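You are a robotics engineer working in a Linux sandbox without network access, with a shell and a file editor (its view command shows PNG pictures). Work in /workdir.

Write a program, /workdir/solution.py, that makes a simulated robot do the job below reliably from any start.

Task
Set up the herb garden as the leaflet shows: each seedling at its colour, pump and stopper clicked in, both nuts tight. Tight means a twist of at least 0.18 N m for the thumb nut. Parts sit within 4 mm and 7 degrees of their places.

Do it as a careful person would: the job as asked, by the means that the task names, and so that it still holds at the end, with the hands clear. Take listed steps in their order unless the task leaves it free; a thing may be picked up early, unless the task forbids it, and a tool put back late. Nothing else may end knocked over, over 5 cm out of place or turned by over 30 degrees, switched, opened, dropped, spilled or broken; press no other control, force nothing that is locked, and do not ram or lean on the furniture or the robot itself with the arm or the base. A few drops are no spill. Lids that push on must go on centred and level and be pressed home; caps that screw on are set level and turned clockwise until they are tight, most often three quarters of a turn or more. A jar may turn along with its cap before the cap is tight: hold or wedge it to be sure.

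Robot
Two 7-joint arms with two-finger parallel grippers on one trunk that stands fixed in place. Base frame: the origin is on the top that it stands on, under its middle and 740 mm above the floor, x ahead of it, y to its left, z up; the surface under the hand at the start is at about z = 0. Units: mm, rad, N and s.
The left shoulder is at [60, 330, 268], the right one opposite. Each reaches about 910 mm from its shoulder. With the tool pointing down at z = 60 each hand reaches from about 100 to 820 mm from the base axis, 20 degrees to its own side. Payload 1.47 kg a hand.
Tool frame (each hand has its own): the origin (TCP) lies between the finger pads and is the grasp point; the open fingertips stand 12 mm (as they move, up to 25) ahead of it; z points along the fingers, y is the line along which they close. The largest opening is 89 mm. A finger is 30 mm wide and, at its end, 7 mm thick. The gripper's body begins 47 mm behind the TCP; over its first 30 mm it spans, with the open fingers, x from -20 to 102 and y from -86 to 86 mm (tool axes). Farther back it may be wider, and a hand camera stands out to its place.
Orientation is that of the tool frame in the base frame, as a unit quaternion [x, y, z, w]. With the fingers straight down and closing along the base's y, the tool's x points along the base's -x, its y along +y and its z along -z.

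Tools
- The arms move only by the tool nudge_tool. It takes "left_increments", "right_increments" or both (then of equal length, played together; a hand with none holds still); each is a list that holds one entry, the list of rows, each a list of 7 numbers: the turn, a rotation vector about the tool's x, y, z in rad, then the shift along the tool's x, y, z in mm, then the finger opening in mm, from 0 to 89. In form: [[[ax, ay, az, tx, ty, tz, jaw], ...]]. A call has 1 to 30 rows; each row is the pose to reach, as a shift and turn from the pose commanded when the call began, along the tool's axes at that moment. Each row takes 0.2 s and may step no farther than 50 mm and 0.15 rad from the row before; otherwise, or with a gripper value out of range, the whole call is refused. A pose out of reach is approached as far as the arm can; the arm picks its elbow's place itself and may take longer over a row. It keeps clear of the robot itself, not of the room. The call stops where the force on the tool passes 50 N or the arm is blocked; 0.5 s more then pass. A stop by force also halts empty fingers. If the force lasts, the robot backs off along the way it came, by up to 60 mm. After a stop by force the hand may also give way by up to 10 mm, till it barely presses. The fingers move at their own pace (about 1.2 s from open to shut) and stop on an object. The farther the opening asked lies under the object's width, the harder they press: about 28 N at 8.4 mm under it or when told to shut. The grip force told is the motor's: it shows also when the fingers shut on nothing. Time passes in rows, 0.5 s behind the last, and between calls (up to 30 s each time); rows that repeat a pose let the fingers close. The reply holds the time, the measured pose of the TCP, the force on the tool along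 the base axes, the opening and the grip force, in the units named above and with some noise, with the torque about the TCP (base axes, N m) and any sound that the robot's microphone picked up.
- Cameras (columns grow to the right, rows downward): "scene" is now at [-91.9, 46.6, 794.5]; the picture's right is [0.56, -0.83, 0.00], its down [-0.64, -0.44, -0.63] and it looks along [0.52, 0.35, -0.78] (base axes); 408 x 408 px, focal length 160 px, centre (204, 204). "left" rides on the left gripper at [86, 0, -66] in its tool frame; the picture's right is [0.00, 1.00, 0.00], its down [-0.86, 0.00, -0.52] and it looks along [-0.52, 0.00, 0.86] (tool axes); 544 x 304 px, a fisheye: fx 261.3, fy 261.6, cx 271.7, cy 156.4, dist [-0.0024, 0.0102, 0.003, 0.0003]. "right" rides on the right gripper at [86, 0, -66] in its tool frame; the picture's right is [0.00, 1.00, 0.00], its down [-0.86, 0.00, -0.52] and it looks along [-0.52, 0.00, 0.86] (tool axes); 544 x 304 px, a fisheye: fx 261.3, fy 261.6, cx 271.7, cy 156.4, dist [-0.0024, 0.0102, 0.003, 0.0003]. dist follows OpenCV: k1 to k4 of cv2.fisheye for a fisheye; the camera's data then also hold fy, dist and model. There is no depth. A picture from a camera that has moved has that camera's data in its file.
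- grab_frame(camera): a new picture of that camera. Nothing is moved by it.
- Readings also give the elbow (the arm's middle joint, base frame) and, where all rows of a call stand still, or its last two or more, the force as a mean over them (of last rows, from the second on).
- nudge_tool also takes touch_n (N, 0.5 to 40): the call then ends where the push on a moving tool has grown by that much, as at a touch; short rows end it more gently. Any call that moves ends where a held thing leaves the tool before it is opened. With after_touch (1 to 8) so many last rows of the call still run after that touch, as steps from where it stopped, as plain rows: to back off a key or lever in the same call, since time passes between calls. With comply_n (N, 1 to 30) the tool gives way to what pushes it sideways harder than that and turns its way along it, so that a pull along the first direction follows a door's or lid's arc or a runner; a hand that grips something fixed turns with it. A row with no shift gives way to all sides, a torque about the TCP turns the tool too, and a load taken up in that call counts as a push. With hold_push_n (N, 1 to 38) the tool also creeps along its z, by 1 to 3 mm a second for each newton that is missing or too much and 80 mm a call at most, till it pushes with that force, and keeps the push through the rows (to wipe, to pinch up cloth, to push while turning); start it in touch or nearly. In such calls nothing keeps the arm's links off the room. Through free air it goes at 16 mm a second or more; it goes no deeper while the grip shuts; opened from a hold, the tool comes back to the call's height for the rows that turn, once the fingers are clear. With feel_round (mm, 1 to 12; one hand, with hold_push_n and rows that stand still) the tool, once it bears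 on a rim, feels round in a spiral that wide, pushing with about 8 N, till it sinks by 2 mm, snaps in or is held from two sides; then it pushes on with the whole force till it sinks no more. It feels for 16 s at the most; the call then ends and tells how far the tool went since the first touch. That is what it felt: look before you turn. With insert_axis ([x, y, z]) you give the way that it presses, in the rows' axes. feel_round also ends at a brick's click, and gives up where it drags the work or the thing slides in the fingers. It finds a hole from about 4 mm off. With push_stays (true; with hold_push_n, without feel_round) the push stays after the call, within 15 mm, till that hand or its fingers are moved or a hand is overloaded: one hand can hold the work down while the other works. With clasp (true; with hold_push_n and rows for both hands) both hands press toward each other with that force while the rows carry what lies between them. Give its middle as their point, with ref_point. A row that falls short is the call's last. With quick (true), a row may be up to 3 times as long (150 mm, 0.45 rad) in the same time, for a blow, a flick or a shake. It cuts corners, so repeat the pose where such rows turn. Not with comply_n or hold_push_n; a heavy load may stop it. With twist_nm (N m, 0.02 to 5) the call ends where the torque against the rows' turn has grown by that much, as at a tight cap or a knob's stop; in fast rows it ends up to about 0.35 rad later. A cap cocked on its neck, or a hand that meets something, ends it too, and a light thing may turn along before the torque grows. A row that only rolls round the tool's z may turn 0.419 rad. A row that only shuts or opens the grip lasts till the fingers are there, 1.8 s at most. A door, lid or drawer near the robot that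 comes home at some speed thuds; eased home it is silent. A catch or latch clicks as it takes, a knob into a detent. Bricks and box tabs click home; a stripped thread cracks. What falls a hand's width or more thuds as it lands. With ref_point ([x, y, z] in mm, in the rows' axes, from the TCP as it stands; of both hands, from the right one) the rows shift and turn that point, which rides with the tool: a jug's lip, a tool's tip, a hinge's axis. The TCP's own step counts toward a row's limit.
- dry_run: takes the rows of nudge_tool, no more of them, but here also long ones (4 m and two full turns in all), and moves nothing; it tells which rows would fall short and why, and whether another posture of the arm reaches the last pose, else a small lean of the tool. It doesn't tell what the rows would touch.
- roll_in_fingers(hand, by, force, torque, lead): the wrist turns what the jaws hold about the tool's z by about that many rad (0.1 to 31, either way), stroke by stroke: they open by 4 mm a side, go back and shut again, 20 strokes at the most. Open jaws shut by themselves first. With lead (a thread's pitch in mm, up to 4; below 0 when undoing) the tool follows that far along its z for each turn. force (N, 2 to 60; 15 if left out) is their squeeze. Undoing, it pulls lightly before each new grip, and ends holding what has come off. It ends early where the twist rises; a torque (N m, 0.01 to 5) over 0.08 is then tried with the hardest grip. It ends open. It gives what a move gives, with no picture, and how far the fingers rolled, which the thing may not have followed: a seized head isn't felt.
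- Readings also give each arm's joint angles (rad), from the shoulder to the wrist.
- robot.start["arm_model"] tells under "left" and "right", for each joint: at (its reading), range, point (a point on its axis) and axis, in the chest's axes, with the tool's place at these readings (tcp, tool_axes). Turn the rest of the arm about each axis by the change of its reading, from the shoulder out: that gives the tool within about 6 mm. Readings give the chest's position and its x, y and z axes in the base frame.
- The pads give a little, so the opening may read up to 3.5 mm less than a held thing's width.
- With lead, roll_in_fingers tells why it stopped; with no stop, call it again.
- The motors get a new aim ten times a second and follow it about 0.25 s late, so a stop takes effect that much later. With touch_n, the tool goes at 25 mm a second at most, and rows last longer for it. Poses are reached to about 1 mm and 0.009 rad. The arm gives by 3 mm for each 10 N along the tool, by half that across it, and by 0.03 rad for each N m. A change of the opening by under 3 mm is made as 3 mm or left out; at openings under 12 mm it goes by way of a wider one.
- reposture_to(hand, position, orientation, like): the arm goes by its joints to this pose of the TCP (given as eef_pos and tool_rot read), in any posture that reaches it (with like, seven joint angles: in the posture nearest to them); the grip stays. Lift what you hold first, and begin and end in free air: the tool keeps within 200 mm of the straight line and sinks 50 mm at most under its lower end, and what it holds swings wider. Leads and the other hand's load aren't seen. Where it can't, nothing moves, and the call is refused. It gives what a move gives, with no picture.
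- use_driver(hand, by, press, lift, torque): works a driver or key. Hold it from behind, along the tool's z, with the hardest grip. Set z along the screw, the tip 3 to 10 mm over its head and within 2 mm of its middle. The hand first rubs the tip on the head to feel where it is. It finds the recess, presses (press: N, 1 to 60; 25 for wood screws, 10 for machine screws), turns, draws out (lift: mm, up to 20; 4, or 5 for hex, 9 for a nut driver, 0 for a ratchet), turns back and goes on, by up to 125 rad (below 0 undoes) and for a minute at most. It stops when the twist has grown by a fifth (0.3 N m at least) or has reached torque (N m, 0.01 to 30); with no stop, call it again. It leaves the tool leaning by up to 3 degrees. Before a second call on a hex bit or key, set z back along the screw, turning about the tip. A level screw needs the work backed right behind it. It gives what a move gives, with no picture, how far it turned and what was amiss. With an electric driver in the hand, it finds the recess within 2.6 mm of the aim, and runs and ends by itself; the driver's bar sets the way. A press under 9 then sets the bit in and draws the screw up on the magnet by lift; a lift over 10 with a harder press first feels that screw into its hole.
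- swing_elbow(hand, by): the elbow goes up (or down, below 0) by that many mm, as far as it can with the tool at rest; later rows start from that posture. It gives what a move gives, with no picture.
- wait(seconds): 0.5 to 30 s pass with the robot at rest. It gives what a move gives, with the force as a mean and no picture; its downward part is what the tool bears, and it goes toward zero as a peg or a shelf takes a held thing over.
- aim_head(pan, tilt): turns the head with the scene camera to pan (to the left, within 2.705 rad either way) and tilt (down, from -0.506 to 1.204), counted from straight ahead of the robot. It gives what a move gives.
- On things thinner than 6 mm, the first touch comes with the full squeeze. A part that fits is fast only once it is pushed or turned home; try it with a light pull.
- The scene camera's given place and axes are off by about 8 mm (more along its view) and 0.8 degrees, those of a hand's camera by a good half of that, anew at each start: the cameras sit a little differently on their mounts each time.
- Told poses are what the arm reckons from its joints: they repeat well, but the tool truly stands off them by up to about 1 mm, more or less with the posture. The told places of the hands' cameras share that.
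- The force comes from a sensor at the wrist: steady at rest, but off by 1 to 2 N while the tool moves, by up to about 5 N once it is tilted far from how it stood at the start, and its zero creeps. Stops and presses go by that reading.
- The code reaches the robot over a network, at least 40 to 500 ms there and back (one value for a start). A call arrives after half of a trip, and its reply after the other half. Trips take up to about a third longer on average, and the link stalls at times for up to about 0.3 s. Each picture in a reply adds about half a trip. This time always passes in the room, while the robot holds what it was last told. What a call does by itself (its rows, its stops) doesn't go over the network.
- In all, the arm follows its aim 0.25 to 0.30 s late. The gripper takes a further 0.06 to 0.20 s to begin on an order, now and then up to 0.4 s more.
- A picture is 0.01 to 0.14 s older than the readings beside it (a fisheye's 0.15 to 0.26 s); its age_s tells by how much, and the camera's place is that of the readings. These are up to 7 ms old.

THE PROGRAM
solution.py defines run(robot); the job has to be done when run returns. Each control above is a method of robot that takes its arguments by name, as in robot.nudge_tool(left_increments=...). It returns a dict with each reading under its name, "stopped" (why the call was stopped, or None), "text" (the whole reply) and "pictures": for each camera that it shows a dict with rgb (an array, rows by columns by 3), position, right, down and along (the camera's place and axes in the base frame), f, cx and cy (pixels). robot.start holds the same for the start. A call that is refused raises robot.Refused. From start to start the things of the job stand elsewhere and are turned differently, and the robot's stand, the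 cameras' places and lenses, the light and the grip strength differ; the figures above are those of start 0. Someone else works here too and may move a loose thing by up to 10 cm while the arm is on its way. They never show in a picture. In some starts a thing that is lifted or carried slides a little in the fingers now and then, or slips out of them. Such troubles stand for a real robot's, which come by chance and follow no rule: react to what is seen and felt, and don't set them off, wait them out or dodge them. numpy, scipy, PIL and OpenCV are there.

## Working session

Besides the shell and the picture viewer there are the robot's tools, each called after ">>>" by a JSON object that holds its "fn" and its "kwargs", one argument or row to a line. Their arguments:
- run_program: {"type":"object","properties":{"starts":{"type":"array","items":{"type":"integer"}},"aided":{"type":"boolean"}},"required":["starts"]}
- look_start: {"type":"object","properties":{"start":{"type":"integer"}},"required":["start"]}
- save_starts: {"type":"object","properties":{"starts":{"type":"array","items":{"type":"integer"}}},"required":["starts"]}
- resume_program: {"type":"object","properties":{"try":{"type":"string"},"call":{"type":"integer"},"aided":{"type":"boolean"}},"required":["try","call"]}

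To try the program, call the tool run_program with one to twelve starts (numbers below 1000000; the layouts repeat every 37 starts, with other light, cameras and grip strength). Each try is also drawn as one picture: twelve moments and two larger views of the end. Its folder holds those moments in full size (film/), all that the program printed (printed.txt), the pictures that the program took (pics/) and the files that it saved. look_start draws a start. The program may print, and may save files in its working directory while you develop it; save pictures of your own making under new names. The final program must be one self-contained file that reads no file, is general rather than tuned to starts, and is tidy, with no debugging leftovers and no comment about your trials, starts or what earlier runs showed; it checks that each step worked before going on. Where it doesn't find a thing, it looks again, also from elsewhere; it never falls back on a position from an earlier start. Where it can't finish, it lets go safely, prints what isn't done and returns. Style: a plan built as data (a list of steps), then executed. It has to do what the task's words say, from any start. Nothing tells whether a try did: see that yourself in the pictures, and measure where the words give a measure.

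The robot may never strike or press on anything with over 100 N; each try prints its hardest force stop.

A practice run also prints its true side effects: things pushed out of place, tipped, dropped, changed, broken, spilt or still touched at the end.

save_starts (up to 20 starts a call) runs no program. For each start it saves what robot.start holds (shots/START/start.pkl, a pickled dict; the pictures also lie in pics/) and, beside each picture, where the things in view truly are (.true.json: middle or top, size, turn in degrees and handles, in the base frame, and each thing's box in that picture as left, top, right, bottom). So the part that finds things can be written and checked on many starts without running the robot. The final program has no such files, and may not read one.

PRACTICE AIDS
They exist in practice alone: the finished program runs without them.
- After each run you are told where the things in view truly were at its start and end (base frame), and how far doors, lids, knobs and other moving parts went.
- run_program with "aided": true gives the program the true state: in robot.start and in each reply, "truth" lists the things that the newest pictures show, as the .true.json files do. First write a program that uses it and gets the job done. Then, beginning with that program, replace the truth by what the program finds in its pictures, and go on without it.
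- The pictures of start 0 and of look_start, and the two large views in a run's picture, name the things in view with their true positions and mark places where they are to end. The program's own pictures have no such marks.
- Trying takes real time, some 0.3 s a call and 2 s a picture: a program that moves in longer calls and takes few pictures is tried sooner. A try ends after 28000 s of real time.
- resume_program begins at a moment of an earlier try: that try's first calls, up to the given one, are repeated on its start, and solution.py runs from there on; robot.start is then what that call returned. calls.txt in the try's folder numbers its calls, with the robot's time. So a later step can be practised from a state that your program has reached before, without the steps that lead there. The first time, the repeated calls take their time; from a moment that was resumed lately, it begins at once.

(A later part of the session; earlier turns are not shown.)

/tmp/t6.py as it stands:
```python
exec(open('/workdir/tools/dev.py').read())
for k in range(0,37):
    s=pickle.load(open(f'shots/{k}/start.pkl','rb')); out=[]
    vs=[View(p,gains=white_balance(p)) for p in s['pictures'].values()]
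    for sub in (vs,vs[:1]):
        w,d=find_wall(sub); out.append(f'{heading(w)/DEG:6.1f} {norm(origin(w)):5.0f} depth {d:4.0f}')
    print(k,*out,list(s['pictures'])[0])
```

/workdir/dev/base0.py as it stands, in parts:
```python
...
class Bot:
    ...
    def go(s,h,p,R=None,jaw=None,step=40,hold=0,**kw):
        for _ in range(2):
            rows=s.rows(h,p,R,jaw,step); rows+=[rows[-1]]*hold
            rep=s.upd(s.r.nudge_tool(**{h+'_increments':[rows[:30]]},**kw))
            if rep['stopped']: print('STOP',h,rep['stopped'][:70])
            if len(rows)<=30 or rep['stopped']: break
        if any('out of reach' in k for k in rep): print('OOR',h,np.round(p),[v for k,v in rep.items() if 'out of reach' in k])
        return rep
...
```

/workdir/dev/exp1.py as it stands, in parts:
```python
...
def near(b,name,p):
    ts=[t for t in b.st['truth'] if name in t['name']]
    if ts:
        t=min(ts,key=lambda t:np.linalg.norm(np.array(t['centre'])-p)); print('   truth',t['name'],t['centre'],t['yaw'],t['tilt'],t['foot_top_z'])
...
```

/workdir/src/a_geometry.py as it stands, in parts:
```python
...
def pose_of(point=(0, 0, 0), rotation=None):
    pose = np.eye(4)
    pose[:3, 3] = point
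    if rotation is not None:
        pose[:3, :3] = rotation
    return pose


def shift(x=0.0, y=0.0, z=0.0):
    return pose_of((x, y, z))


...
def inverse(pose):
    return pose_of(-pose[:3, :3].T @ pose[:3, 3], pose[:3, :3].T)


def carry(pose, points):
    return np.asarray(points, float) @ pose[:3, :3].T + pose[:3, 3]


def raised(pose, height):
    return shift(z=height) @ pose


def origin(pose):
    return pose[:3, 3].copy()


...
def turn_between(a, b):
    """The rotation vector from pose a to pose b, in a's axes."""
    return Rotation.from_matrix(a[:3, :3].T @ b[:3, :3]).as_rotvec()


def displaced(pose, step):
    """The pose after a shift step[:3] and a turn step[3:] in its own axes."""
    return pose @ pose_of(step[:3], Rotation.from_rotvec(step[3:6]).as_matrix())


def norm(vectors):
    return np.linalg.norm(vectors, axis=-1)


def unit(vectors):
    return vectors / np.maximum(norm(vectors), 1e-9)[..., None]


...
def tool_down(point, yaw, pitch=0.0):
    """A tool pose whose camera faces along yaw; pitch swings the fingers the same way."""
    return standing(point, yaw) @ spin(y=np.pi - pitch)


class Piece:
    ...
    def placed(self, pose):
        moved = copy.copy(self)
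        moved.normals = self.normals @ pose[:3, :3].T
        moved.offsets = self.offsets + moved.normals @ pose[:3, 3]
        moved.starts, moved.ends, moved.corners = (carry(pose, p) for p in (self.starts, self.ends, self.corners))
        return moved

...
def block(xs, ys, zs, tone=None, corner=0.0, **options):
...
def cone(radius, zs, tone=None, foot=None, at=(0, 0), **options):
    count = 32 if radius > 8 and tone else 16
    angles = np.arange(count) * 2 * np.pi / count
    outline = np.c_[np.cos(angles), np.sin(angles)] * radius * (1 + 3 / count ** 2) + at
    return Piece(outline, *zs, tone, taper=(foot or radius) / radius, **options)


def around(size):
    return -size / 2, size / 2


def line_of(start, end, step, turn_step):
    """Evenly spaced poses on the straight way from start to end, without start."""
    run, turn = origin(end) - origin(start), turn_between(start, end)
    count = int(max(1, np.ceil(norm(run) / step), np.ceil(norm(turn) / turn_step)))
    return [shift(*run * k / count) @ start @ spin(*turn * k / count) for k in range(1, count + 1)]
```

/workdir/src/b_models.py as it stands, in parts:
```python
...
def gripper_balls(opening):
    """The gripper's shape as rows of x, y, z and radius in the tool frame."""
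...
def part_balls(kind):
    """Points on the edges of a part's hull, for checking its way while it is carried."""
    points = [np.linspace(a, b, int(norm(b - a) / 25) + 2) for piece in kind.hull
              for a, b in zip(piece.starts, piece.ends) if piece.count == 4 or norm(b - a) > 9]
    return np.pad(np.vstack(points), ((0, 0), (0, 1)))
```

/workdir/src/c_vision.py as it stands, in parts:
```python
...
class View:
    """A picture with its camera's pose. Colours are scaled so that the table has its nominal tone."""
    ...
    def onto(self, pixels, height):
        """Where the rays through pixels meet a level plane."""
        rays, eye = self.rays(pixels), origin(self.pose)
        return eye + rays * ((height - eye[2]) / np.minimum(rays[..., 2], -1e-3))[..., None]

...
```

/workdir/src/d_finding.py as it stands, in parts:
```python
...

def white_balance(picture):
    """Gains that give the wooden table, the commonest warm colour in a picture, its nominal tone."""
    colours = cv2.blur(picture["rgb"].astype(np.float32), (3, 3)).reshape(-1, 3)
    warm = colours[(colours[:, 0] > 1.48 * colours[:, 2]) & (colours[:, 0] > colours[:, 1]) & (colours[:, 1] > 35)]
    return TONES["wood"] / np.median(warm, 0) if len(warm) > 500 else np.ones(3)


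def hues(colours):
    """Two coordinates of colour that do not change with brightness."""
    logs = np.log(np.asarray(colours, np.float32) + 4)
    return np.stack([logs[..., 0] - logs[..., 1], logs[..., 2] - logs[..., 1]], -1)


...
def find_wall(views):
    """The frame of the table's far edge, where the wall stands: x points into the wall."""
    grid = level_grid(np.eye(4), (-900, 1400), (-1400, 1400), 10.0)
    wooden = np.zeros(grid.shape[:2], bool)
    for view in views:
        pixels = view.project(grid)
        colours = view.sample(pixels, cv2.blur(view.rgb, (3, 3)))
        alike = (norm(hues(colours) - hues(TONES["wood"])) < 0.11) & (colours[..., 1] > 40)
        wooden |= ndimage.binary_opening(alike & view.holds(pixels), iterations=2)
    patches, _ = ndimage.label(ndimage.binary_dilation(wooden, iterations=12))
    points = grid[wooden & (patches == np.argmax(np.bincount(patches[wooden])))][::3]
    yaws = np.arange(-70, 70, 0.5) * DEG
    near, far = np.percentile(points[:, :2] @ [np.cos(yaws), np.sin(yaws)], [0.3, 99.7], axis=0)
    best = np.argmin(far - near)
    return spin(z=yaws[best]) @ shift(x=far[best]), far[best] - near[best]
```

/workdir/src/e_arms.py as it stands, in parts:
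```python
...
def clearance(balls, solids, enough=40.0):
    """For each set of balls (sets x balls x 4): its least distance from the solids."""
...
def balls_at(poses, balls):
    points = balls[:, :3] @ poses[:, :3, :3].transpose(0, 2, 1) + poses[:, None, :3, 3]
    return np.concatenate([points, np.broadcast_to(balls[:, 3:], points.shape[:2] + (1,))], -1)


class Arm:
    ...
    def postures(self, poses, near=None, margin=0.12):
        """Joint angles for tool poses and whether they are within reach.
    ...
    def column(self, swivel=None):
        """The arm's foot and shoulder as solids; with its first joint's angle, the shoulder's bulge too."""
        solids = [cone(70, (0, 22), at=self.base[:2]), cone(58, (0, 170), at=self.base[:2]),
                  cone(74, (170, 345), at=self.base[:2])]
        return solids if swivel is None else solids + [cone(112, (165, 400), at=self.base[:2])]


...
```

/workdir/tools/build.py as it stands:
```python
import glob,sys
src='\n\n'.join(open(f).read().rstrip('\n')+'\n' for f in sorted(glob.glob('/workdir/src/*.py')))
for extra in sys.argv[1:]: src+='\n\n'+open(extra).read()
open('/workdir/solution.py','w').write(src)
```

View /workdir/pics/m.png

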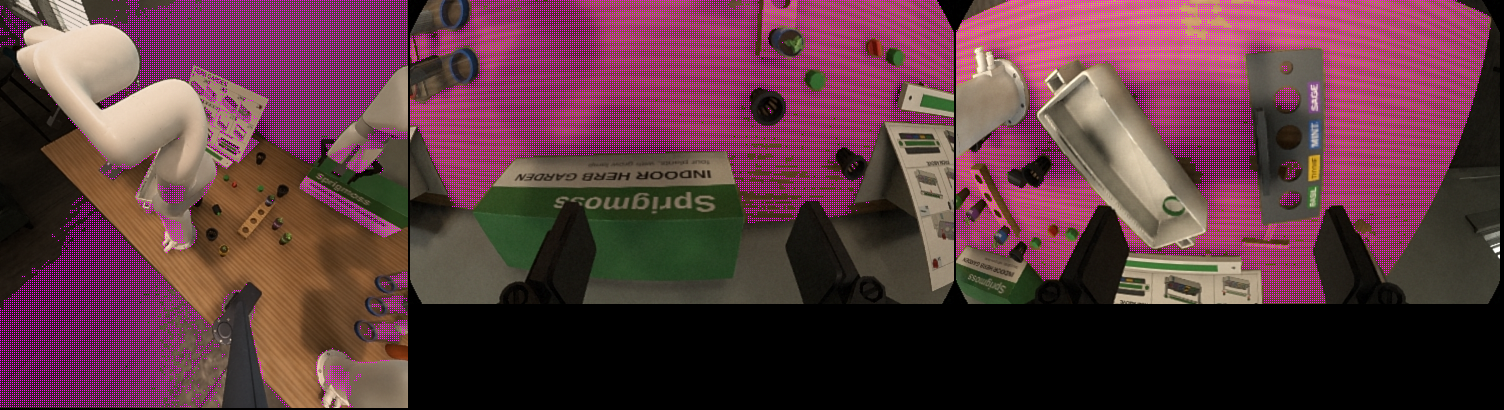

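```bash
cd /workdir && python3 - <<'EOF'
s=open('src/d_finding.py').read()
a=s.index('def white_balance'); b=s.index('def hues')
s=s[:a]+'''def white_balance(picture):
    """Gains that give the wooden table, the warmest large area in a picture, its nominal tone."""
    colours = cv2.blur(picture["rgb"].astype(np.float32), (3, 3)).reshape(-1, 3)
    colours = colours[colours[:, 1] > 35]
    warmth = np.log((colours[:, 0] + 4) / (colours[:, 2] + 4))
    mode = np.percentile(warmth, 92)
    for _ in range(4):
        mode = np.median(warmth[np.abs(warmth - mode) < 0.15])
    return TONES["wood"] / np.median(colours[np.abs(warmth - mode) < 0.15], 0)


'''+s[b:]
open('src/d_finding.py','w').write(s)
EOF
python3 /tmp/t6.py | awk '{printf "%s: %s %s %s | ", $1,$2,$3,$5} NR%6==0{print ""}'
cat > src/f_rig.py <<'EOF'
# ---------------------------------------------------------------- the robot

CALL_LIMIT = 1500
ROW_STEP, ROW_TURN = 42.0, 0.13
CRUISE_HEIGHTS = (0, 110, 160, 210, 260, 310, 360, 410, 460, 510, 560)


class Trouble(Exception):
    """Something did not go as planned; the step may be tried again."""


class GiveUp(Exception):
    """Going on would be of no use."""


class Link:
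    """The robot's controls and its latest readings."""

    def __init__(self, robot):
        self.robot, self.readings, self.calls = robot, dict(robot.start), 0

    def call(self, control, **arguments):
        self.calls += 1
        if self.calls > CALL_LIMIT:
            raise GiveUp("too many attempts were needed")
        try:
            reply = getattr(self.robot, control)(**arguments)
        except self.robot.Refused as refusal:
            raise Trouble(f"{control} was refused: {refusal}") from refusal
        self.readings.update(reply)
        return reply


class Hand:
    """One arm with its gripper and camera."""

    def __init__(self, link, side):
        self.link, self.side, self.arm = link, side, Arm(link.readings, side)
        self.opening, self.mount = 89.0, np.zeros(6)
        self.gains = white_balance(link.readings["pictures"][side])
        self.load, self.load_pose = None, None

    def reading(self, name):
        return np.array(self.link.readings[f"{self.side}_{name}"], float)

    @property
    def pose(self):
        return pose_of(self.reading("eef_pos"), Rotation.from_quat(self.reading("tool_rot")).as_matrix())

    @property
    def joints(self):
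        return self.reading("joint angles")

    @property
    def width(self):
        return float(self.reading("gripper_width"))

    def view(self, picture):
        return View(picture, self.pose, self.width, self.mount, self.gains)

    def look(self):
        return self.view(self.link.call("grab_frame", camera=self.side)["pictures"][self.side])

    def nudge(self, poses, **options):
        start = self.pose
        rows = [[*turn_between(start, pose), *carry(inverse(start), origin(pose)), self.opening] for pose in poses]
        return self.link.call("nudge_tool", **{f"{self.side}_increments": [np.round(rows, 5).tolist()]}, **options)

    def follow(self, path, step=ROW_STEP, **options):
        """Moves along a list of poses and comes to rest. Tells whether a touch stopped it first."""
        done = 0
        while done < len(path):
            poses = [self.pose]
            while done < len(path) and len(poses) < 22:
                poses += line_of(poses[-1], path[done], step, ROW_TURN)
                done += 1
            reply = self.nudge(poses[1:] + [poses[-1]] * 2 * (done == len(path)), **options)
            if reply["stopped"]:
                if "as much as was asked" in reply["stopped"]:
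                    return True
                raise Trouble(reply["stopped"])
            if f"{self.side} hand out of reach" in reply["text"] and norm(origin(self.pose) - origin(poses[-1])) > 3:
                raise Trouble(f"the {self.side} hand fell short of {origin(poses[-1]).round()}")
        return False

    def move(self, pose, step=ROW_STEP, **options):
        return self.follow(line_of(self.pose, pose, step, ROW_TURN), step, **options)

    def grip(self, opening):
        self.opening = float(np.clip(opening, 0, 89))
        self.nudge([self.pose])

    def solids(self, joints):
        """The room that this arm takes in a posture."""
        balls = np.vstack([self.arm.balls(joints[None])[0],
                           balls_at(self.arm.poses(joints[None]), rod((20, 0, -60), (0, 0, -200), 95, 3))[0]])
        return self.arm.column(joints[0]) + [cone(r, (z - r, z + r), at=(x, y)) for x, y, z, r in balls]

    def room(self, joints, things, body, opening, load=None):
        """For each posture, the distances that the arm keeps from the things and from the robot's body."""
        shape = gripper_balls(round(opening))
        balls = balls_at(self.arm.poses(joints), shape if load is None else np.vstack([shape, load]))
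        links = self.arm.balls(joints)
        return (np.minimum(clearance(balls, things), clearance(links, things) + 12),
                np.minimum(clearance(balls, body + self.arm.column()), clearance(links[:, 3:], body) + 12))

    def ladder(self, pose, near, things, body, opening):
        """Poses straight above a pose and their postures, as far up as the hand can go."""
        poses = np.array([raised(pose, height) for height in np.arange(0, max(580 - pose[2, 3], 1), 25.0)])
        joints, reached = self.arm.postures(poses, near, margin=0.03)
        room = np.minimum(*self.room(joints, things, body, opening))
        fine = reached & (room > min(room[0], 3) - 1)
        count = 1 + np.argmin(np.append(fine[1:], False))
        return poses[:count], joints[:count]

    def route(self, goal, things, body):
        """The shortest clear way to a pose: straight up, across by the joints and straight down."""
        arm = self.arm
        rise, rise_joints = self.ladder(self.pose, self.joints, things, body, self.opening)
        fall, fall_joints = self.ladder(goal, arm.postures([goal])[0][0], things, body, self.opening)
        load = None
        if self.load:
            load = balls_at(self.load_pose[None], part_balls(self.load.kind))[0]
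        ways = []
        for height in CRUISE_HEIGHTS:
            up, down = (min(np.searchsorted(poses[:, 2, 3], height), len(poses) - 1) for poses in (rise, fall))
            first, last = rise_joints[up], fall_joints[down]
            for radius in (None, 400, 300, 190):
                stations = [first, last]
                if radius:
                    middle, reached = arm.postures([tool_down(arm.base + (radius, 0, height), np.pi)])
                    if not reached[0]:
                        continue
                    stations[1:1] = [np.r_[end[0] + end[2], middle[0, 1:6], end[6]] for end in (first, last)]
                joints = np.vstack([np.linspace(a, b, int(np.abs(b - a).max() / 0.06) + 2)
                                    for a, b in zip(stations, stations[1:])])
                poses = arm.poses(joints)
                length = norm(np.diff(poses[:, :3, 3], axis=0)).sum() + 25 * (up + down) + (60 if radius else 0)
                ways.append((length, up, down, joints, poses))
        best, widest = None, -16.0
        for _, up, down, joints, poses in sorted(ways, key=lambda way: way[0]):
            from_things, from_body = self.room(joints, things, body, self.opening, load)
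            spare = min(from_things.min() - 22, from_body.min() - 18)
            if spare > widest:
                best, widest = [*rise[1:up + 1], *poses[1:-1], *fall[down::-1]], spare
            if spare >= 0:
                break
        if best is None:
            raise Trouble(f"the {self.side} hand has no clear way to {origin(goal).round()}")
        return thinned([self.pose] + best)


def thinned(path):
    """Leaves out the poses of a path that lie within one row of their neighbours."""
    kept = [path[0]]
    for pose, after in zip(path[1:], path[2:]):
        before, onward = unit(origin(pose) - origin(kept[-1])), unit(origin(after) - origin(pose))
        if (norm(origin(after) - origin(kept[-1])) > ROW_STEP or norm(turn_between(kept[-1], after)) > ROW_TURN
                or before @ onward < 0.8):
            kept.append(pose)
    return kept[1:] + [path[-1]]
EOF
```

```text
0: 2.0 746 831 | 1: 0.0 710 850 | 2: -0.5 756 848 | 3: 0.5 747 854 | 4: 0.5 801 865 | 5: 0.0 740 830 | 
6: 43.5 608 831 | 7: 1.5 760 835 | 8: -1.0 745 837 | 9: -0.5 693 850 | 10: -1.0 749 852 | 11: -0.5 763 849 | 
12: 1.0 768 847 | 13: 1.5 744 817 | 14: 1.0 764 843 | 15: 0.0 764 834 | 16: 0.0 750 840 | 17: 1.0 704 835 | 
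18: 0.5 749 844 | 19: 0.0 760 840 | 20: -1.0 743 835 | 21: 0.0 760 840 | 22: 0.5 761 856 | 23: 0.0 760 840 | 
24: 1.0 764 850 | 25: 0.0 740 840 | 26: 0.0 700 830 | 27: 0.5 711 864 | 28: 2.5 743 822 | 29: -0.5 693 859 | 
30: 0.0 770 850 | 31: 0.0 770 860 | 32: 0.0 700 840 | 33: 45.0 580 827 | 34: -47.0 562 842 | 35: 3.5 765 826 | 
36: 1.0 747 844 | 
```

```bash
cd /workdir && sed -i 's/^ROW_STEP, ROW_TURN = 42.0, 0.13/ROW_STEP, ROW_TURN = 48.0, 0.14/; s/max(580 - pose\[2, 3\], 1), 25.0)/max(580 - pose[2, 3], 1), 23.0)/; s/+ 25 \* (up + down)/+ 23 * (up + down)/; s/len(poses) < 22/len(poses) < 20/' src/f_rig.py
python3 - <<'EOF'
s=open('/workdir/src/d_finding.py').read()
s=s.replace("shift(x=far[best]), far[best] - near[best]","shift(x=far[best])")
open('/workdir/src/d_finding.py','w').write(s)
EOF
cat > src/g_bench.py <<'EOF'
# ---------------------------------------------------------------- the two hands at the table

PARKING = ((90, 430), (115, 400), (65, 400), (90, 260), (40, 260), (0, 230), (-35, 230))
PARKING_HEIGHT = 470


class Bench:
    """Moves the hands about the table and keeps track of what stands on it."""

    def __init__(self, robot):
        self.link = Link(robot)
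        self.hands = [Hand(self.link, side) for side in ("left", "right")]
        self.things, self.fixtures = [], []
        pictures = robot.start["pictures"]
        scene = View(pictures["scene"], gains=white_balance(pictures["scene"]))
        self.wall = find_wall([scene] + [hand.view(pictures[hand.side]) for hand in self.hands])
        self.middle = scene.onto(scene.centre, 0.0)
        self.parking = {hand: self.parking_place(hand) for hand in self.hands}

    def other(self, hand):
        return self.hands[hand is self.hands[0]]

    def solids(self, *without):
        solids = [TABLE_TOP, block((-25, 500), around(6000), (0, 2000), pose=self.wall), *self.fixtures]
        for thing in self.things:
            if thing.pose is not None and thing not in without and all(thing is not hand.load for hand in self.hands):
                solids += [piece.placed(thing.pose) for piece in thing.kind.hull]
        return solids

    def body(self, hand, parked=True):
        """The rest of the robot, as it stands or as it will once the other hand is parked."""
        other = self.other(hand)
        return HEAD_POLE + other.solids(other.arm.postures([self.parking[other]])[0][0] if parked else other.joints)

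    def parking_place(self, hand):
        """A pose beside the table's middle that the hand can swing to without nearing the wall."""
        arm, outward = hand.arm, np.sign(hand.arm.base[1])
        for bearing, radius in PARKING:
            bearing *= outward * DEG
            sweep = np.linspace(arm.bearing(origin(hand.pose)), bearing, 12)
            way = arm.base + np.c_[np.cos(sweep), np.sin(sweep), 0 * sweep] * np.r_[[200] * 11, radius][:, None]
            if carry(inverse(self.wall), way)[:, 0].max() < -170:
                break
        return tool_down(way[-1] + PARKING_HEIGHT * UP, bearing + np.pi)

    def travel(self, hand, goal):
        """Brings a hand to a pose by a clear way, with the other hand parked."""
        other = self.other(hand)
        if norm(origin(other.pose) - origin(self.parking[other])) > 10:
            other.follow(other.route(self.parking[other], self.solids(), self.body(other, parked=False)))
        hand.follow(hand.route(goal, self.solids(), self.body(hand)))

    def viewpoints(self, hand, point, distance, pitches=(31, 15, 0, -15)):
        """Clear tool poses from which the hand's camera sees a point, steep and near ones first."""
        poses = np.array([tool_down((0, 0, 0), yaw * DEG, pitch * DEG) for pitch in pitches for yaw in range(0, 360, 15)])
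        cameras = poses @ CAMERA
        poses[:, :3, 3] = point - distance * cameras[:, :3, 2] - cameras[:, :3, 3]
        joints, reached = hand.arm.postures(poses, margin=0.25)
        poses, joints, cameras = poses[reached], joints[reached], cameras[reached]
        if not len(poses):
            return []
        clear = np.minimum(*hand.room(joints, self.solids(), self.body(hand), 89)) > 25
        effort = np.abs(joints - hand.joints).max(1) + 3 * np.arccos(np.clip(-cameras[:, 2, 2], -1, 1)) + np.abs(joints[:, 4])
        return [poses[index] for index in np.argsort(effort) if clear[index]]
EOF
cat > dev/record.py <<'EOF'
import pickle as _pickle
class _Recorder:
    def __init__(self, robot):
        self._r, self.start, self.Refused, self.log, self.n = robot, robot.start, robot.Refused, [], 0
        self.log.append(('start', {}, robot.start))
    def __getattr__(self, name):
        def call(**kw):
            self.n += 1
            if self.n > 2000: raise SystemExit('budget')
            reply = getattr(self._r, name)(**kw)
            self.log.append((name, kw, reply))
            return reply
        return call
    def save(self):
        log = []
        for name, kw, reply in self.log:
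            reply = dict(reply)
            reply['pictures'] = {c: {**p, 'rgb': cv2.imencode('.png', np.asarray(p['rgb'], np.uint8))[1].tobytes()} for c, p in reply.get('pictures', {}).items()}
            log.append((name, kw, reply))
        _pickle.dump(log, open('log.pkl', 'wb'))
_run = run
def run(robot):
    np.set_printoptions(suppress=True, precision=2, linewidth=200)
    rec = _Recorder(robot)
    try: _run(rec)
    finally: rec.save()
EOF
cat > dev/exp3.py <<'EOF'
def run(robot):
    b=Bench(robot); yc=carry(inverse(b.wall),b.middle)[1]
    b.fixtures=[block((-260,0),around(4000),(0,270),pose=b.wall),block((-900,0),around(4000),(0,230),pose=b.wall)]
    for y,xs in((-400,(-620,-330)),(0,(-330,-620)),(400,(-620,-330))):
        for x in xs:
            p=carry(b.wall,(x,yc+y,0))
            for hand in sorted(b.hands,key=lambda h:norm(h.arm.base-p)):
                vp=b.viewpoints(hand,p,520)
                if vp:
                    try: b.travel(hand,vp[0])
                    except Trouble as e: print('TROUBLE',e); continue
                    hand.look(); q=hand.arm.postures([vp[0]])[0][0]
                    print(hand.side[0],b.link.readings['time_s'],(hand.joints-q).round(1),round(norm(origin(hand.pose)-origin(vp[0])),1)); break
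            else: print('no view',p)
    b.link.call('grab_frame',camera='scene')
EOF
cat > tools/fake.py <<'EOF'
# kinematic stand-in for the robot, for checking plans without the simulator
class Fake:
    class Refused(Exception): pass
    def __init__(s,k):
        s.start=pickle.load(open(f'/workdir/shots/{k}/start.pkl','rb')); s.st={a:b for a,b in s.start.items()}; s.arm={h:Arm(s.start,h) for h in('left','right')}; s.rows=0
    def reply(s,**kw): return {**s.st,'stopped':None,'text':'',**kw}
    def nudge_tool(s,**kw):
        for h in s.arm:
            if h+'_increments' not in kw: continue
            rows=np.array(kw[h+'_increments'][0]); assert 1<=len(rows)<=30,len(rows)
            P=pose_of(s.st[h+'_eef_pos'],Rotation.from_quat(s.st[h+'_tool_rot']).as_matrix()); prev=P; q=np.array(s.st[h+'_joint angles'])
            for r in rows:
                N=displaced(P,np.r_[r[3:6],r[:3]]); assert norm(origin(N)-origin(prev))<50 and norm(turn_between(prev,N))<.15; prev=N
                q[0]+=q[2]*.1; q[2]*=.9
                q=s.arm[h].postures([N],q)[0][0]
            s.st.update({h+'_eef_pos':origin(N),h+'_tool_rot':Rotation.from_matrix(N[:3,:3]).as_quat(),h+'_joint angles':q,h+'_gripper_width':rows[-1,6]}); s.st['time_s']=round(s.st['time_s']+.2*len(rows)+.6,1)
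        return s.reply()
    def grab_frame(s,camera): return s.reply()
EOF
cat > /tmp/t8.py <<'EOF'
exec(open('/workdir/tools/dev.py').read()); exec(open('/workdir/tools/fake.py').read()); exec(open('dev/exp3.py').read())
import time
for k in (0,3,6,33,34,22):
    t=time.time(); print('---',k); run(Fake(k)); print(time.time()-t)
EOF
python3 /tmp/t8.py
```

```text
--- 0
no view [126.69  -3.32   0.  ]
no view [416.51   6.8    0.  ]
no view [402.55 406.56   0.  ]
no view [112.73 396.44   0.  ]
no view [ 98.77 796.19   0.  ]
no view [388.59 806.32   0.  ]
0.37731409072875977
--- 3
no view [ 130.5  -382.64    0.  ]
no view [ 420.49 -380.11    0.  ]
no view [417.    19.87   0.  ]
no view [127.01  17.34   0.  ]
no view [123.52 417.32   0.  ]
no view [413.51 419.86   0.  ]
0.363051176071167
--- 6
no view [ 517.31 -562.88    0.  ]
no view [ 727.67 -363.26    0.  ]
no view [452.33 -73.11   0.  ]
no view [ 241.97 -272.73    0.  ]
no view [-33.37  17.42   0.  ]
no view [176.99 217.04   0.  ]
0.4270503520965576
--- 33
no view [ 486.33 -543.14    0.  ]
no view [ 691.39 -338.08    0.  ]
no view [408.55 -55.24   0.  ]
no view [ 203.48 -260.3     0.  ]
no view [-79.36  22.55   0.  ]
no view [125.7  227.61   0.  ]
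0.4265294075012207
--- 34
no view [-181.3   -90.27    0.  ]
no view [  16.48 -302.36    0.  ]
no view [309.02 -29.56   0.  ]
no view [111.24 182.53   0.  ]
no view [403.79 455.33   0.  ]
no view [601.57 243.24   0.  ]
0.43192434310913086
--- 22
no view [141.16  -5.13   0.  ]
no view [431.15  -2.6    0.  ]
no view [427.66 397.39   0.  ]
no view [137.67 394.86   0.  ]
no view [134.18 794.84   0.  ]
no view [424.17 797.37   0.  ]
0.35616254806518555
```

```bash
cd /workdir && cat > /tmp/t9.py <<'EOF'
exec(open('/workdir/tools/dev.py').read()); exec(open('/workdir/tools/fake.py').read())
b=Bench(Fake(3)); h=b.hands[0]; q=h.joints[None]
print(h.room(q,b.solids(),b.body(h),89)); print(len(b.viewpoints(h,np.array([400,20,0.]),520)))
print(h.arm.balls(q)); print([clearance(h.arm.balls(q),[s]) for s in b.solids()])
EOF
python3 /tmp/t9.py
```

```text
(array([40.]), array([40.]))
52
[[[ 60.2  330.1  267.9   85.  ]
  [ 60.99 327.35 342.28  85.  ]
  [ 61.77 324.61 416.65  70.  ]
  [ 62.56 321.86 491.03  70.  ]
  [ 63.34 319.11 565.41  75.  ]
  [ 63.34 319.11 565.41  75.  ]
  [130.1  262.74 556.78  65.  ]
  [196.85 206.37 548.16  58.  ]
  [263.61 149.99 539.53  58.  ]
  [330.36  93.62 530.9   65.  ]]]
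[array([40.]), array([40.])]
```

```bash
cd /workdir && sed -i 's/,block((-900,0),around(4000),(0,230),pose=b.wall)\]/]/; s/(-260,0),around(4000),(0,270)/(-150,0),around(4000),(0,270)/' dev/exp3.py && python3 /tmp/t8.py
```

```text
--- 0
r 7.0 [-0. -0.  0. -0.  0.  0. -0.] 0.0
l 32.0 [ 0.  0. -0. -0.  0.  0. -0.] 0.0
l 36.4 [ 0. -0. -0.  0. -0. -0.  0.] 0.0
l 39.4 [ 0. -0. -0.  0. -0. -0.  0.] 0.0
l 43.2 [ 0.  0. -0. -0. -0.  0.  0.] 0.0
l 46.6 [ 0.  0. -0. -0. -0.  0.  0.] 0.0
0.8947370052337646
--- 3
r 14.8 [-0.6 -0.   0.1  0.  -0.  -0.1 -0.6] 0.0
r 18.4 [-0. -0.  0.  0.  0. -0. -0.] 0.0
l 31.2 [-0.  0.  0. -0. -0.  0.  0.] 0.0
l 34.4 [-0.  0.  0. -0.  0.  0. -0.] 0.0
l 37.6 [-0.  0.  0. -0.  0.  0. -0.] 0.0
l 41.8 [ 0.  0.  0. -0. -0.  0.  0.] 0.0
0.8844971656799316
--- 6
r 12.2 [-0.2  0.   0.2 -0.  -0.   0.   0. ] 0.0
r 14.6 [-0.1  0.   0.1 -0.  -0.   0.   0. ] 0.0
r 17.8 [-0. -0.  0.  0.  0. -0. -0.] 0.0
r 20.4 [-0. -0.  0.  0.  0. -0. -0.] 0.0
l 28.0 [-0. -0.  0.  0.  0. -0. -0.] 0.0
l 30.6 [-0.  0.  0. -0.  0.  0. -0.] 0.0
0.9092047214508057
--- 33
r 7.2 [-0.3  0.   0.3 -0.  -0.   0.   0. ] 0.0
r 10.2 [-0.1  0.   0.1 -0.  -0.   0.   0. ] 0.0
r 13.8 [-0. -0.  0.  0.  0. -0. -0.] 0.0
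r 16.4 [-0. -0.  0.  0.  0. -0. -0.] 0.0
l 23.2 [-0. -0.  0. -0.  0.  0. -0.] 0.0
l 25.6 [-0. -0.  0.  0.  0. -0. -0.] 0.0
0.895906925201416
--- 34
r 19.2 [ 0. -0. -0.  0. -0. -0.  0.] 0.0
r 31.4 [ 0.  0. -0. -0. -0.  0.  0.] 0.0
r 35.2 [ 0. -0. -0.  0. -0. -0.  0.] 0.0
l 41.8 [ 0.  0. -0. -0. -0.  0.  0.] 0.0
l 44.8 [ 0.  0. -0. -0. -0.  0.  0.] 0.0
l 48.2 [ 0.  0. -0. -0.  0.  0. -0.] 0.0
1.612051010131836
--- 22
r 7.0 [-0. -0.  0. -0.  0.  0. -0.] 0.0
r 10.0 [-0. -0.  0.  0. -0. -0.  0.] 0.0
l 31.2 [ 0. -0. -0.  0. -0. -0.  0.] 0.0
l 34.0 [ 0. -0. -0.  0. -0.  0.  0.] 0.0
l 37.8 [ 0.  0. -0. -0. -0.  0.  0.] 0.0
l 40.4 [ 0.  0. -0. -0.  0.  0.  0.] 0.0
0.8323273658752441
```

```bash
cd /workdir && python3 tools/build.py dev/exp3.py dev/record.py
```

```text
(no output)
```

>>> {"fn": "run_program", "kwargs": {
  "starts": [0,6,17,23,34,35]
}}

```text
start 0: the program ran to its end; ended at 49 s after 20 calls; force stops 0; side effects: none; picture: runs/013_start0/film.png
truly, at the start (base frame, mm): herb garden tank middle [161.0, 575.0, 35.0], turned 91.0 degrees; planting deck middle [344.0, 875.0, 26.0], turned 2.0 degrees; net basket middle [349.0, 465.0, 26.0], turned -6.0 degrees; basil seedling middle [352.0, 145.0, 47.0], turned -90.0 degrees; net basket middle [124.0, 225.0, 26.0], turned -143.0 degrees; thyme seedling middle [213.0, 67.0, 43.0], turned -91.0 degrees; net basket middle [631.0, 183.0, 26.0], turned 172.0 degrees; mint seedling middle [489.0, 77.0, 43.0], turned -167.0 degrees; net basket middle [377.0, 267.0, 26.0], turned -20.0 degrees; sage seedling middle [406.0, 14.0, 43.0], turned 127.0 degrees; lamp post middle [206.0, 983.0, 115.0], turned -55.0 degrees; lamp post middle [258.0, 1020.0, 115.0], turned -55.0 degrees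; grow lamp middle [424.0, 597.0, 22.0], turned -92.0 degrees; water pump middle [248.0, 273.0, 17.0], turned -116.0 degrees; thumb nut middle [404.0, 367.0, 10.0], turned 96.0 degrees; thumb nut middle [459.0, 290.0, 10.0], turned -168.0 degrees
truly, at the end (base frame, mm): herb garden tank middle [161.0, 575.0, 35.0], turned 91.0 degrees; planting deck middle [344.0, 875.0, 26.0], turned 2.0 degrees; net basket middle [349.0, 465.0, 26.0], turned -6.0 degrees; basil seedling middle [352.0, 145.0, 47.0], turned -90.0 degrees; net basket middle [124.0, 225.0, 26.0], turned -143.0 degrees; thyme seedling middle [213.0, 67.0, 43.0], turned -91.0 degrees; net basket middle [631.0, 183.0, 26.0], turned 172.0 degrees; mint seedling middle [489.0, 77.0, 43.0], turned -167.0 degrees; net basket middle [377.0, 267.0, 26.0], turned -20.0 degrees; sage seedling middle [406.0, 14.0, 43.0], turned 127.0 degrees; lamp post middle [206.0, 983.0, 115.0], turned -55.0 degrees; lamp post middle [258.0, 1020.0, 115.0], turned -55.0 degrees; grow lamp middle [424.0, 597.0, 22.0], turned -92.0 degrees; water pump middle [248.0, 273.0, 17.0], turned -116.0 degrees; thumb nut middle [404.0, 367.0, 10.0], turned 96.0 degrees; thumb nut middle [459.0, 290.0, 10.0], turned -168.0 degrees
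r 7.3 [-0.3 -0.   0.2 -0.   0.1  0.  -0.1] 0.7
l 33.0 [-2.  -0.6  1.5 -0.   0.7  0.2 -0.4] 1.3
l 37.1 [-1.1 -0.2  0.7 -0.   0.5  0.1 -0.4] 0.7
l 40.5 [-0.4 -0.   0.1 -0.   0.2  0.  -0.3] 1.1
l 45.2 [ 0.1  0.  -0.1 -0.   0.   0.  -0. ] 1.4
l 48.9 [-0.1  0.   0.2 -0.  -0.1  0.   0. ] 0.7

start 6: the program ran to its end; ended at 33 s after 17 calls; force stops 0; side effects: none; picture: runs/013_start6/film.png
truly, at the start (base frame, mm): herb garden tank middle [272.0, -234.0, 35.0], turned -53.0 degrees; planting deck middle [216.0, 80.0, 26.0], turned 46.0 degrees; net basket middle [469.0, -474.0, 26.0], turned 144.0 degrees; basil seedling middle [776.0, -487.0, 43.0], turned -115.0 degrees; net basket middle [486.0, -577.0, 26.0], turned -95.0 degrees; thyme seedling middle [636.0, -503.0, 47.0], turned -45.0 degrees; net basket middle [670.0, -574.0, 26.0], turned -162.0 degrees; mint seedling middle [847.0, -376.0, 43.0], turned -109.0 degrees; net basket middle [576.0, -352.0, 26.0], turned -71.0 degrees; sage seedling middle [674.0, -465.0, 47.0], turned -45.0 degrees; lamp post middle [138.0, 146.0, 115.0], turned -49.0 degrees; lamp post middle [186.0, 188.0, 115.0], turned -49.0 degrees; grow lamp middle [486.0, -71.0, 22.0], turned -47.0 degrees; water pump middle [519.0, -387.0, 17.0], turned 130.0 degrees; thumb nut middle [636.0, -289.0, 10.0], turned -104.0 degrees; thumb nut middle [673.0, -230.0, 10.0], turned 63.0 degrees
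truly, at the end (base frame, mm): herb garden tank middle [272.0, -234.0, 35.0], turned -53.0 degrees; planting deck middle [216.0, 80.0, 26.0], turned 46.0 degrees; net basket middle [469.0, -474.0, 26.0], turned 144.0 degrees; basil seedling middle [776.0, -487.0, 43.0], turned -115.0 degrees; net basket middle [486.0, -577.0, 26.0], turned -95.0 degrees; thyme seedling middle [636.0, -503.0, 47.0], turned -45.0 degrees; net basket middle [670.0, -574.0, 26.0], turned -162.0 degrees; mint seedling middle [847.0, -376.0, 43.0], turned -109.0 degrees; net basket middle [576.0, -352.0, 26.0], turned -71.0 degrees; sage seedling middle [674.0, -465.0, 47.0], turned -45.0 degrees; lamp post middle [138.0, 146.0, 115.0], turned -49.0 degrees; lamp post middle [186.0, 188.0, 115.0], turned -49.0 degrees; grow lamp middle [486.0, -71.0, 22.0], turned -47.0 degrees; water pump middle [519.0, -387.0, 17.0], turned 130.0 degrees; thumb nut middle [636.0, -289.0, 10.0], turned -104.0 degrees; thumb nut middle [673.0, -230.0, 10.0], turned 63.0 degrees
r 12.5 [-0.4  0.   0.5  0.  -0.1  0.   0.1] 0.5
r 15.9 [-0.4  0.1  0.6 -0.  -0.2  0.   0.1] 0.4
r 19.4 [-0.9 -0.   0.9 -0.   0.  -0.  -0. ] 0.4
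r 22.2 [-0.5 -0.   0.2  0.   0.1 -0.  -0.4] 0.7
l 30.1 [-1.4 -0.4  0.8 -0.   0.7  0.1 -0.7] 1.5
l 33.2 [-0.3 -0.   0.1 -0.   0.1  0.  -0.2] 0.6

start 17: the program ran to its end; ended at 45 s after 18 calls; force stops 0; side effects: none; picture: runs/013_start17/film.png
truly, at the start (base frame, mm): herb garden tank middle [247.0, 517.0, 35.0], turned -92.0 degrees; planting deck middle [105.0, 702.0, 12.0], turned 89.0 degrees; net basket middle [38.0, 457.0, 26.0], turned 123.0 degrees; basil seedling middle [311.0, 162.0, 43.0], turned 102.0 degrees; net basket middle [562.0, 228.0, 26.0], turned 48.0 degrees; thyme seedling middle [288.0, -23.0, 43.0], turned -167.0 degrees; net basket middle [511.0, 143.0, 26.0], turned -38.0 degrees; mint seedling middle [385.0, 156.0, 43.0], turned 151.0 degrees; net basket middle [461.0, 237.0, 26.0], turned -38.0 degrees; sage seedling middle [248.0, 95.0, 47.0], turned -90.0 degrees; lamp post middle [168.0, 935.0, 115.0], turned -77.0 degrees; lamp post middle [230.0, 950.0, 115.0], turned -77.0 degrees; grow lamp middle [372.0, 486.0, 22.0], turned -89.0 degrees; water pump middle [177.0, 239.0, 17.0], turned -6.0 degrees; thumb nut middle [326.0, 226.0, 10.0], turned -90.0 degrees; thumb nut middle [477.0, 306.0, 10.0], turned -98.0 degrees
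truly, at the end (base frame, mm): herb garden tank middle [247.0, 517.0, 35.0], turned -92.0 degrees; planting deck middle [105.0, 702.0, 12.0], turned 89.0 degrees; net basket middle [38.0, 457.0, 26.0], turned 123.0 degrees; basil seedling middle [311.0, 162.0, 43.0], turned 102.0 degrees; net basket middle [562.0, 228.0, 26.0], turned 48.0 degrees; thyme seedling middle [288.0, -23.0, 43.0], turned -167.0 degrees; net basket middle [511.0, 143.0, 26.0], turned -38.0 degrees; mint seedling middle [385.0, 156.0, 43.0], turned 151.0 degrees; net basket middle [461.0, 237.0, 26.0], turned -38.0 degrees; sage seedling middle [248.0, 95.0, 47.0], turned -90.0 degrees; lamp post middle [168.0, 935.0, 115.0], turned -77.0 degrees; lamp post middle [230.0, 950.0, 115.0], turned -77.0 degrees; grow lamp middle [372.0, 486.0, 22.0], turned -89.0 degrees; water pump middle [177.0, 239.0, 17.0], turned -6.0 degrees; thumb nut middle [477.0, 306.0, 10.0], turned -98.0 degrees; filler stopper middle [282.0, 299.0, 13.0], turned 80.0 degrees
r 8.8 [-0.1 -0.   0.1 -0.   0.   0.  -0.1] 0.7
r 12.2 [ 0.4 -0.  -0.3  0.  -0.1 -0.   0.1] 0.8
l 31.9 [-0.7 -0.1  0.5 -0.   0.3  0.1 -0.3] 1.7
l 35.5 [-0.5 -0.   0.2 -0.   0.2  0.  -0.3] 0.6
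l 40.0 [ 0.3 -0.  -0.2 -0.  -0.1  0.   0.1] 1.1
l 44.4 [ 0. -0. -0.  0. -0. -0.  0.] 0.5

start 23: the program ran to its end; ended at 50 s after 20 calls; force stops 0; side effects: none; picture: runs/013_start23/film.png
truly, at the start (base frame, mm): herb garden tank middle [130.0, 203.0, 35.0], turned 0.0 degrees; planting deck middle [285.0, 490.0, 25.0], turned 12.0 degrees; net basket middle [167.0, 62.0, 26.0], turned 0.0 degrees; basil seedling middle [352.0, -205.0, 47.0], turned -90.0 degrees; net basket middle [258.0, -134.0, 26.0], turned -104.0 degrees; thyme seedling middle [146.0, -237.0, 43.0], turned -88.0 degrees; net basket middle [536.0, -197.0, 26.0], turned 6.0 degrees; mint seedling middle [348.0, -340.0, 43.0], turned 25.0 degrees; net basket middle [415.0, -97.0, 26.0], turned 173.0 degrees; sage seedling middle [455.0, -262.0, 43.0], turned -179.0 degrees; lamp post middle [350.0, 655.0, 115.0], turned -124.0 degrees; lamp post middle [404.0, 620.0, 115.0], turned -124.0 degrees; grow lamp middle [439.0, 201.0, 19.0], turned 81.0 degrees; water pump middle [194.0, -103.0, 17.0], turned -95.0 degrees; thumb nut middle [472.0, -37.0, 10.0], turned -2.0 degrees; thumb nut middle [490.0, -90.0, 10.0], turned -148.0 degrees
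truly, at the end (base frame, mm): herb garden tank middle [130.0, 203.0, 35.0], turned 0.0 degrees; planting deck middle [285.0, 490.0, 25.0], turned 12.0 degrees; net basket middle [167.0, 62.0, 26.0], turned 0.0 degrees; basil seedling middle [352.0, -205.0, 47.0], turned -90.0 degrees; net basket middle [258.0, -134.0, 26.0], turned -104.0 degrees; thyme seedling middle [146.0, -237.0, 43.0], turned -88.0 degrees; net basket middle [536.0, -197.0, 26.0], turned 6.0 degrees; mint seedling middle [348.0, -340.0, 43.0], turned 25.0 degrees; net basket middle [415.0, -97.0, 26.0], turned 173.0 degrees; sage seedling middle [455.0, -262.0, 43.0], turned -179.0 degrees; lamp post middle [350.0, 655.0, 115.0], turned -124.0 degrees; lamp post middle [404.0, 620.0, 115.0], turned -124.0 degrees; grow lamp middle [439.0, 201.0, 19.0], turned 81.0 degrees; water pump middle [194.0, -103.0, 17.0], turned -95.0 degrees; thumb nut middle [472.0, -37.0, 10.0], turned -2.0 degrees; thumb nut middle [490.0, -90.0, 10.0], turned -148.0 degrees
r 15.1 [ 0.4 -0.  -0.1  0.  -0.  -0.   0.3] 0.5
r 18.2 [ 0.7 -0.1 -0.6  0.  -0.2 -0.   0.2] 1.0
l 38.4 [-0.  0.  0. -0.  0.  0.  0.] 1.5
l 41.9 [-0.3 -0.   0.2  0.   0.2  0.  -0.2] 0.4
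l 45.2 [ 0.9 -0.2 -0.4 -0.  -0.4  0.1  0.6] 0.3
l 49.7 [ 0.8 -0.  -0.7  0.  -0.1  0.   0.1] 2.3

start 34: the program ran to its end; ended at 66 s after 25 calls; force stops 0; side effects: none; picture: runs/013_start34/film.png
truly, at the start (base frame, mm): herb garden tank middle [392.0, 347.0, 35.0], turned -52.0 degrees; planting deck middle [620.0, 368.0, 26.0], turned -53.0 degrees; net basket middle [334.0, -232.0, 26.0], turned -35.0 degrees; basil seedling middle [161.0, -264.0, 43.0], turned 142.0 degrees; net basket middle [289.0, 233.0, 26.0], turned 102.0 degrees; thyme seedling middle [-15.0, 141.0, 43.0], turned 94.0 degrees; net basket middle [261.0, 69.0, 26.0], turned 158.0 degrees; mint seedling middle [216.0, -195.0, 47.0], turned -129.0 degrees; net basket middle [-58.0, -113.0, 26.0], turned -109.0 degrees; sage seedling middle [61.0, -221.0, 43.0], turned -28.0 degrees; lamp post middle [649.0, 554.0, 115.0], turned -125.0 degrees; lamp post middle [702.0, 518.0, 115.0], turned -125.0 degrees; grow lamp middle [419.0, 26.0, 22.0], turned -128.0 degrees; water pump middle [146.0, 86.0, 17.0], turned 51.0 degrees; thumb nut middle [249.0, -32.0, 10.0], turned -61.0 degrees; thumb nut middle [260.0, -118.0, 10.0], turned -33.0 degrees
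truly, at the end (base frame, mm): herb garden tank middle [392.0, 347.0, 35.0], turned -52.0 degrees; planting deck middle [620.0, 368.0, 26.0], turned -53.0 degrees; net basket middle [334.0, -232.0, 26.0], turned -35.0 degrees; basil seedling middle [161.0, -264.0, 43.0], turned 142.0 degrees; net basket middle [289.0, 233.0, 26.0], turned 102.0 degrees; thyme seedling middle [-15.0, 141.0, 43.0], turned 94.0 degrees; net basket middle [261.0, 69.0, 26.0], turned 158.0 degrees; mint seedling middle [216.0, -195.0, 47.0], turned -129.0 degrees; net basket middle [-58.0, -113.0, 26.0], turned -109.0 degrees; sage seedling middle [61.0, -221.0, 43.0], turned -28.0 degrees; lamp post middle [649.0, 554.0, 115.0], turned -125.0 degrees; lamp post middle [702.0, 518.0, 115.0], turned -125.0 degrees; grow lamp middle [419.0, 26.0, 22.0], turned -128.0 degrees; water pump middle [146.0, 86.0, 17.0], turned 51.0 degrees; thumb nut middle [249.0, -32.0, 10.0], turned -61.0 degrees; thumb nut middle [260.0, -118.0, 10.0], turned -33.0 degrees
r 19.6 [-0.6 -0.1  0.4 -0.   0.1  0.  -0.2] 2.1
TROUBLE the right hand fell short of [  28. -101.  579.]
l 41.9 [-1.8 -0.9  0.7 -0.1  1.1  1.  -1. ] 0.4
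r 52.3 [-0.4 -0.   0.4  0.   0.1 -0.  -0.1] 0.7
l 59.7 [-0.8 -0.1  0.3 -0.   0.3  0.1 -0.5] 1.2
l 62.2 [-0.3 -0.   0.2 -0.   0.1  0.  -0.1] 1.7
l 65.4 [-0.3  0.   0.5  0.  -0.2  0.   0.1] 0.3

start 35: the program ran to its end; ended at 46 s after 19 calls; force stops 0; side effects: none; picture: runs/013_start35/film.png
truly, at the start (base frame, mm): herb garden tank middle [193.0, 579.0, 35.0], turned 27.0 degrees; planting deck middle [174.0, 829.0, 24.0], turned -173.0 degrees; net basket middle [133.0, 229.0, 26.0], turned -9.0 degrees; basil seedling middle [306.0, 9.0, 43.0], turned 74.0 degrees; net basket middle [210.0, 378.0, 26.0], turned -124.0 degrees; thyme seedling middle [113.0, 154.0, 43.0], turned 87.0 degrees; net basket middle [593.0, 315.0, 26.0], turned 127.0 degrees; mint seedling middle [406.0, 145.0, 47.0], turned -90.0 degrees; net basket middle [496.0, 135.0, 26.0], turned -61.0 degrees; sage seedling middle [341.0, 65.0, 43.0], turned -84.0 degrees; lamp post middle [385.0, 1018.0, 115.0], turned -127.0 degrees; grow lamp middle [463.0, 580.0, 22.0], turned -90.0 degrees; water pump middle [238.0, 288.0, 17.0], turned 65.0 degrees; thumb nut middle [402.0, 370.0, 10.0], turned -100.0 degrees; thumb nut middle [461.0, 217.0, 10.0], turned 109.0 degrees; filler stopper middle [395.0, 317.0, 13.0], turned -158.0 degrees
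truly, at the end (base frame, mm): herb garden tank middle [193.0, 579.0, 35.0], turned 27.0 degrees; planting deck middle [174.0, 829.0, 24.0], turned -173.0 degrees; net basket middle [133.0, 229.0, 26.0], turned -9.0 degrees; basil seedling middle [306.0, 9.0, 43.0], turned 74.0 degrees; net basket middle [210.0, 378.0, 26.0], turned -124.0 degrees; thyme seedling middle [113.0, 154.0, 43.0], turned 87.0 degrees; net basket middle [593.0, 315.0, 26.0], turned 127.0 degrees; mint seedling middle [406.0, 145.0, 47.0], turned -90.0 degrees; net basket middle [496.0, 135.0, 26.0], turned -61.0 degrees; sage seedling middle [341.0, 65.0, 43.0], turned -84.0 degrees; lamp post middle [385.0, 1018.0, 115.0], turned -127.0 degrees; lamp post middle [436.0, 979.0, 115.0], turned -127.0 degrees; grow lamp middle [463.0, 580.0, 22.0], turned -90.0 degrees; water pump middle [238.0, 288.0, 17.0], turned 65.0 degrees; thumb nut middle [402.0, 370.0, 10.0], turned -100.0 degrees; thumb nut middle [461.0, 217.0, 10.0], turned 109.0 degrees
r 7.8 [-0.4 -0.   0.3 -0.   0.1  0.  -0.2] 0.6
r 11.3 [-0.1  0.   0.1 -0.  -0.   0.   0. ] 1.3
l 33.5 [-0.6 -0.1  0.5 -0.   0.2  0.  -0.2] 0.7
l 36.6 [-0.3 -0.   0.1  0.   0.1  0.  -0.2] 0.8
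l 41.1 [ 0.3  0.  -0.3 -0.  -0.   0.   0. ] 0.8
l 44.8 [ 0.1 -0.  -0.1  0.   0.  -0.  -0. ] 0.6
```

```bash
cd /workdir; for d in runs/01[3-8]*; do echo $d; cat $d/printed.txt; done
```

```text
runs/013_start0
r 7.3 [-0.3 -0.   0.2 -0.   0.1  0.  -0.1] 0.7
l 33.0 [-2.  -0.6  1.5 -0.   0.7  0.2 -0.4] 1.3
l 37.1 [-1.1 -0.2  0.7 -0.   0.5  0.1 -0.4] 0.7
l 40.5 [-0.4 -0.   0.1 -0.   0.2  0.  -0.3] 1.1
l 45.2 [ 0.1  0.  -0.1 -0.   0.   0.  -0. ] 1.4
l 48.9 [-0.1  0.   0.2 -0.  -0.1  0.   0. ] 0.7
runs/013_start17
r 8.8 [-0.1 -0.   0.1 -0.   0.   0.  -0.1] 0.7
r 12.2 [ 0.4 -0.  -0.3  0.  -0.1 -0.   0.1] 0.8
l 31.9 [-0.7 -0.1  0.5 -0.   0.3  0.1 -0.3] 1.7
l 35.5 [-0.5 -0.   0.2 -0.   0.2  0.  -0.3] 0.6
l 40.0 [ 0.3 -0.  -0.2 -0.  -0.1  0.   0.1] 1.1
l 44.4 [ 0. -0. -0.  0. -0. -0.  0.] 0.5
runs/013_start23
r 15.1 [ 0.4 -0.  -0.1  0.  -0.  -0.   0.3] 0.5
r 18.2 [ 0.7 -0.1 -0.6  0.  -0.2 -0.   0.2] 1.0
l 38.4 [-0.  0.  0. -0.  0.  0.  0.] 1.5
l 41.9 [-0.3 -0.   0.2  0.   0.2  0.  -0.2] 0.4
l 45.2 [ 0.9 -0.2 -0.4 -0.  -0.4  0.1  0.6] 0.3
l 49.7 [ 0.8 -0.  -0.7  0.  -0.1  0.   0.1] 2.3
runs/013_start34
r 19.6 [-0.6 -0.1  0.4 -0.   0.1  0.  -0.2] 2.1
TROUBLE the right hand fell short of [  28. -101.  579.]
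l 41.9 [-1.8 -0.9  0.7 -0.1  1.1  1.  -1. ] 0.4
r 52.3 [-0.4 -0.   0.4  0.   0.1 -0.  -0.1] 0.7
l 59.7 [-0.8 -0.1  0.3 -0.   0.3  0.1 -0.5] 1.2
l 62.2 [-0.3 -0.   0.2 -0.   0.1  0.  -0.1] 1.7
l 65.4 [-0.3  0.   0.5  0.  -0.2  0.   0.1] 0.3
runs/013_start35
r 7.8 [-0.4 -0.   0.3 -0.   0.1  0.  -0.2] 0.6
r 11.3 [-0.1  0.   0.1 -0.  -0.   0.   0. ] 1.3
l 33.5 [-0.6 -0.1  0.5 -0.   0.2  0.  -0.2] 0.7
l 36.6 [-0.3 -0.   0.1  0.   0.1  0.  -0.2] 0.8
l 41.1 [ 0.3  0.  -0.3 -0.  -0.   0.   0. ] 0.8
l 44.8 [ 0.1 -0.  -0.1  0.   0.  -0.  -0. ] 0.6
runs/013_start6
r 12.5 [-0.4  0.   0.5  0.  -0.1  0.   0.1] 0.5
r 15.9 [-0.4  0.1  0.6 -0.  -0.2  0.   0.1] 0.4
r 19.4 [-0.9 -0.   0.9 -0.   0.  -0.  -0. ] 0.4
r 22.2 [-0.5 -0.   0.2  0.   0.1 -0.  -0.4] 0.7
l 30.1 [-1.4 -0.4  0.8 -0.   0.7  0.1 -0.7] 1.5
l 33.2 [-0.3 -0.   0.1 -0.   0.1  0.  -0.2] 0.6
```

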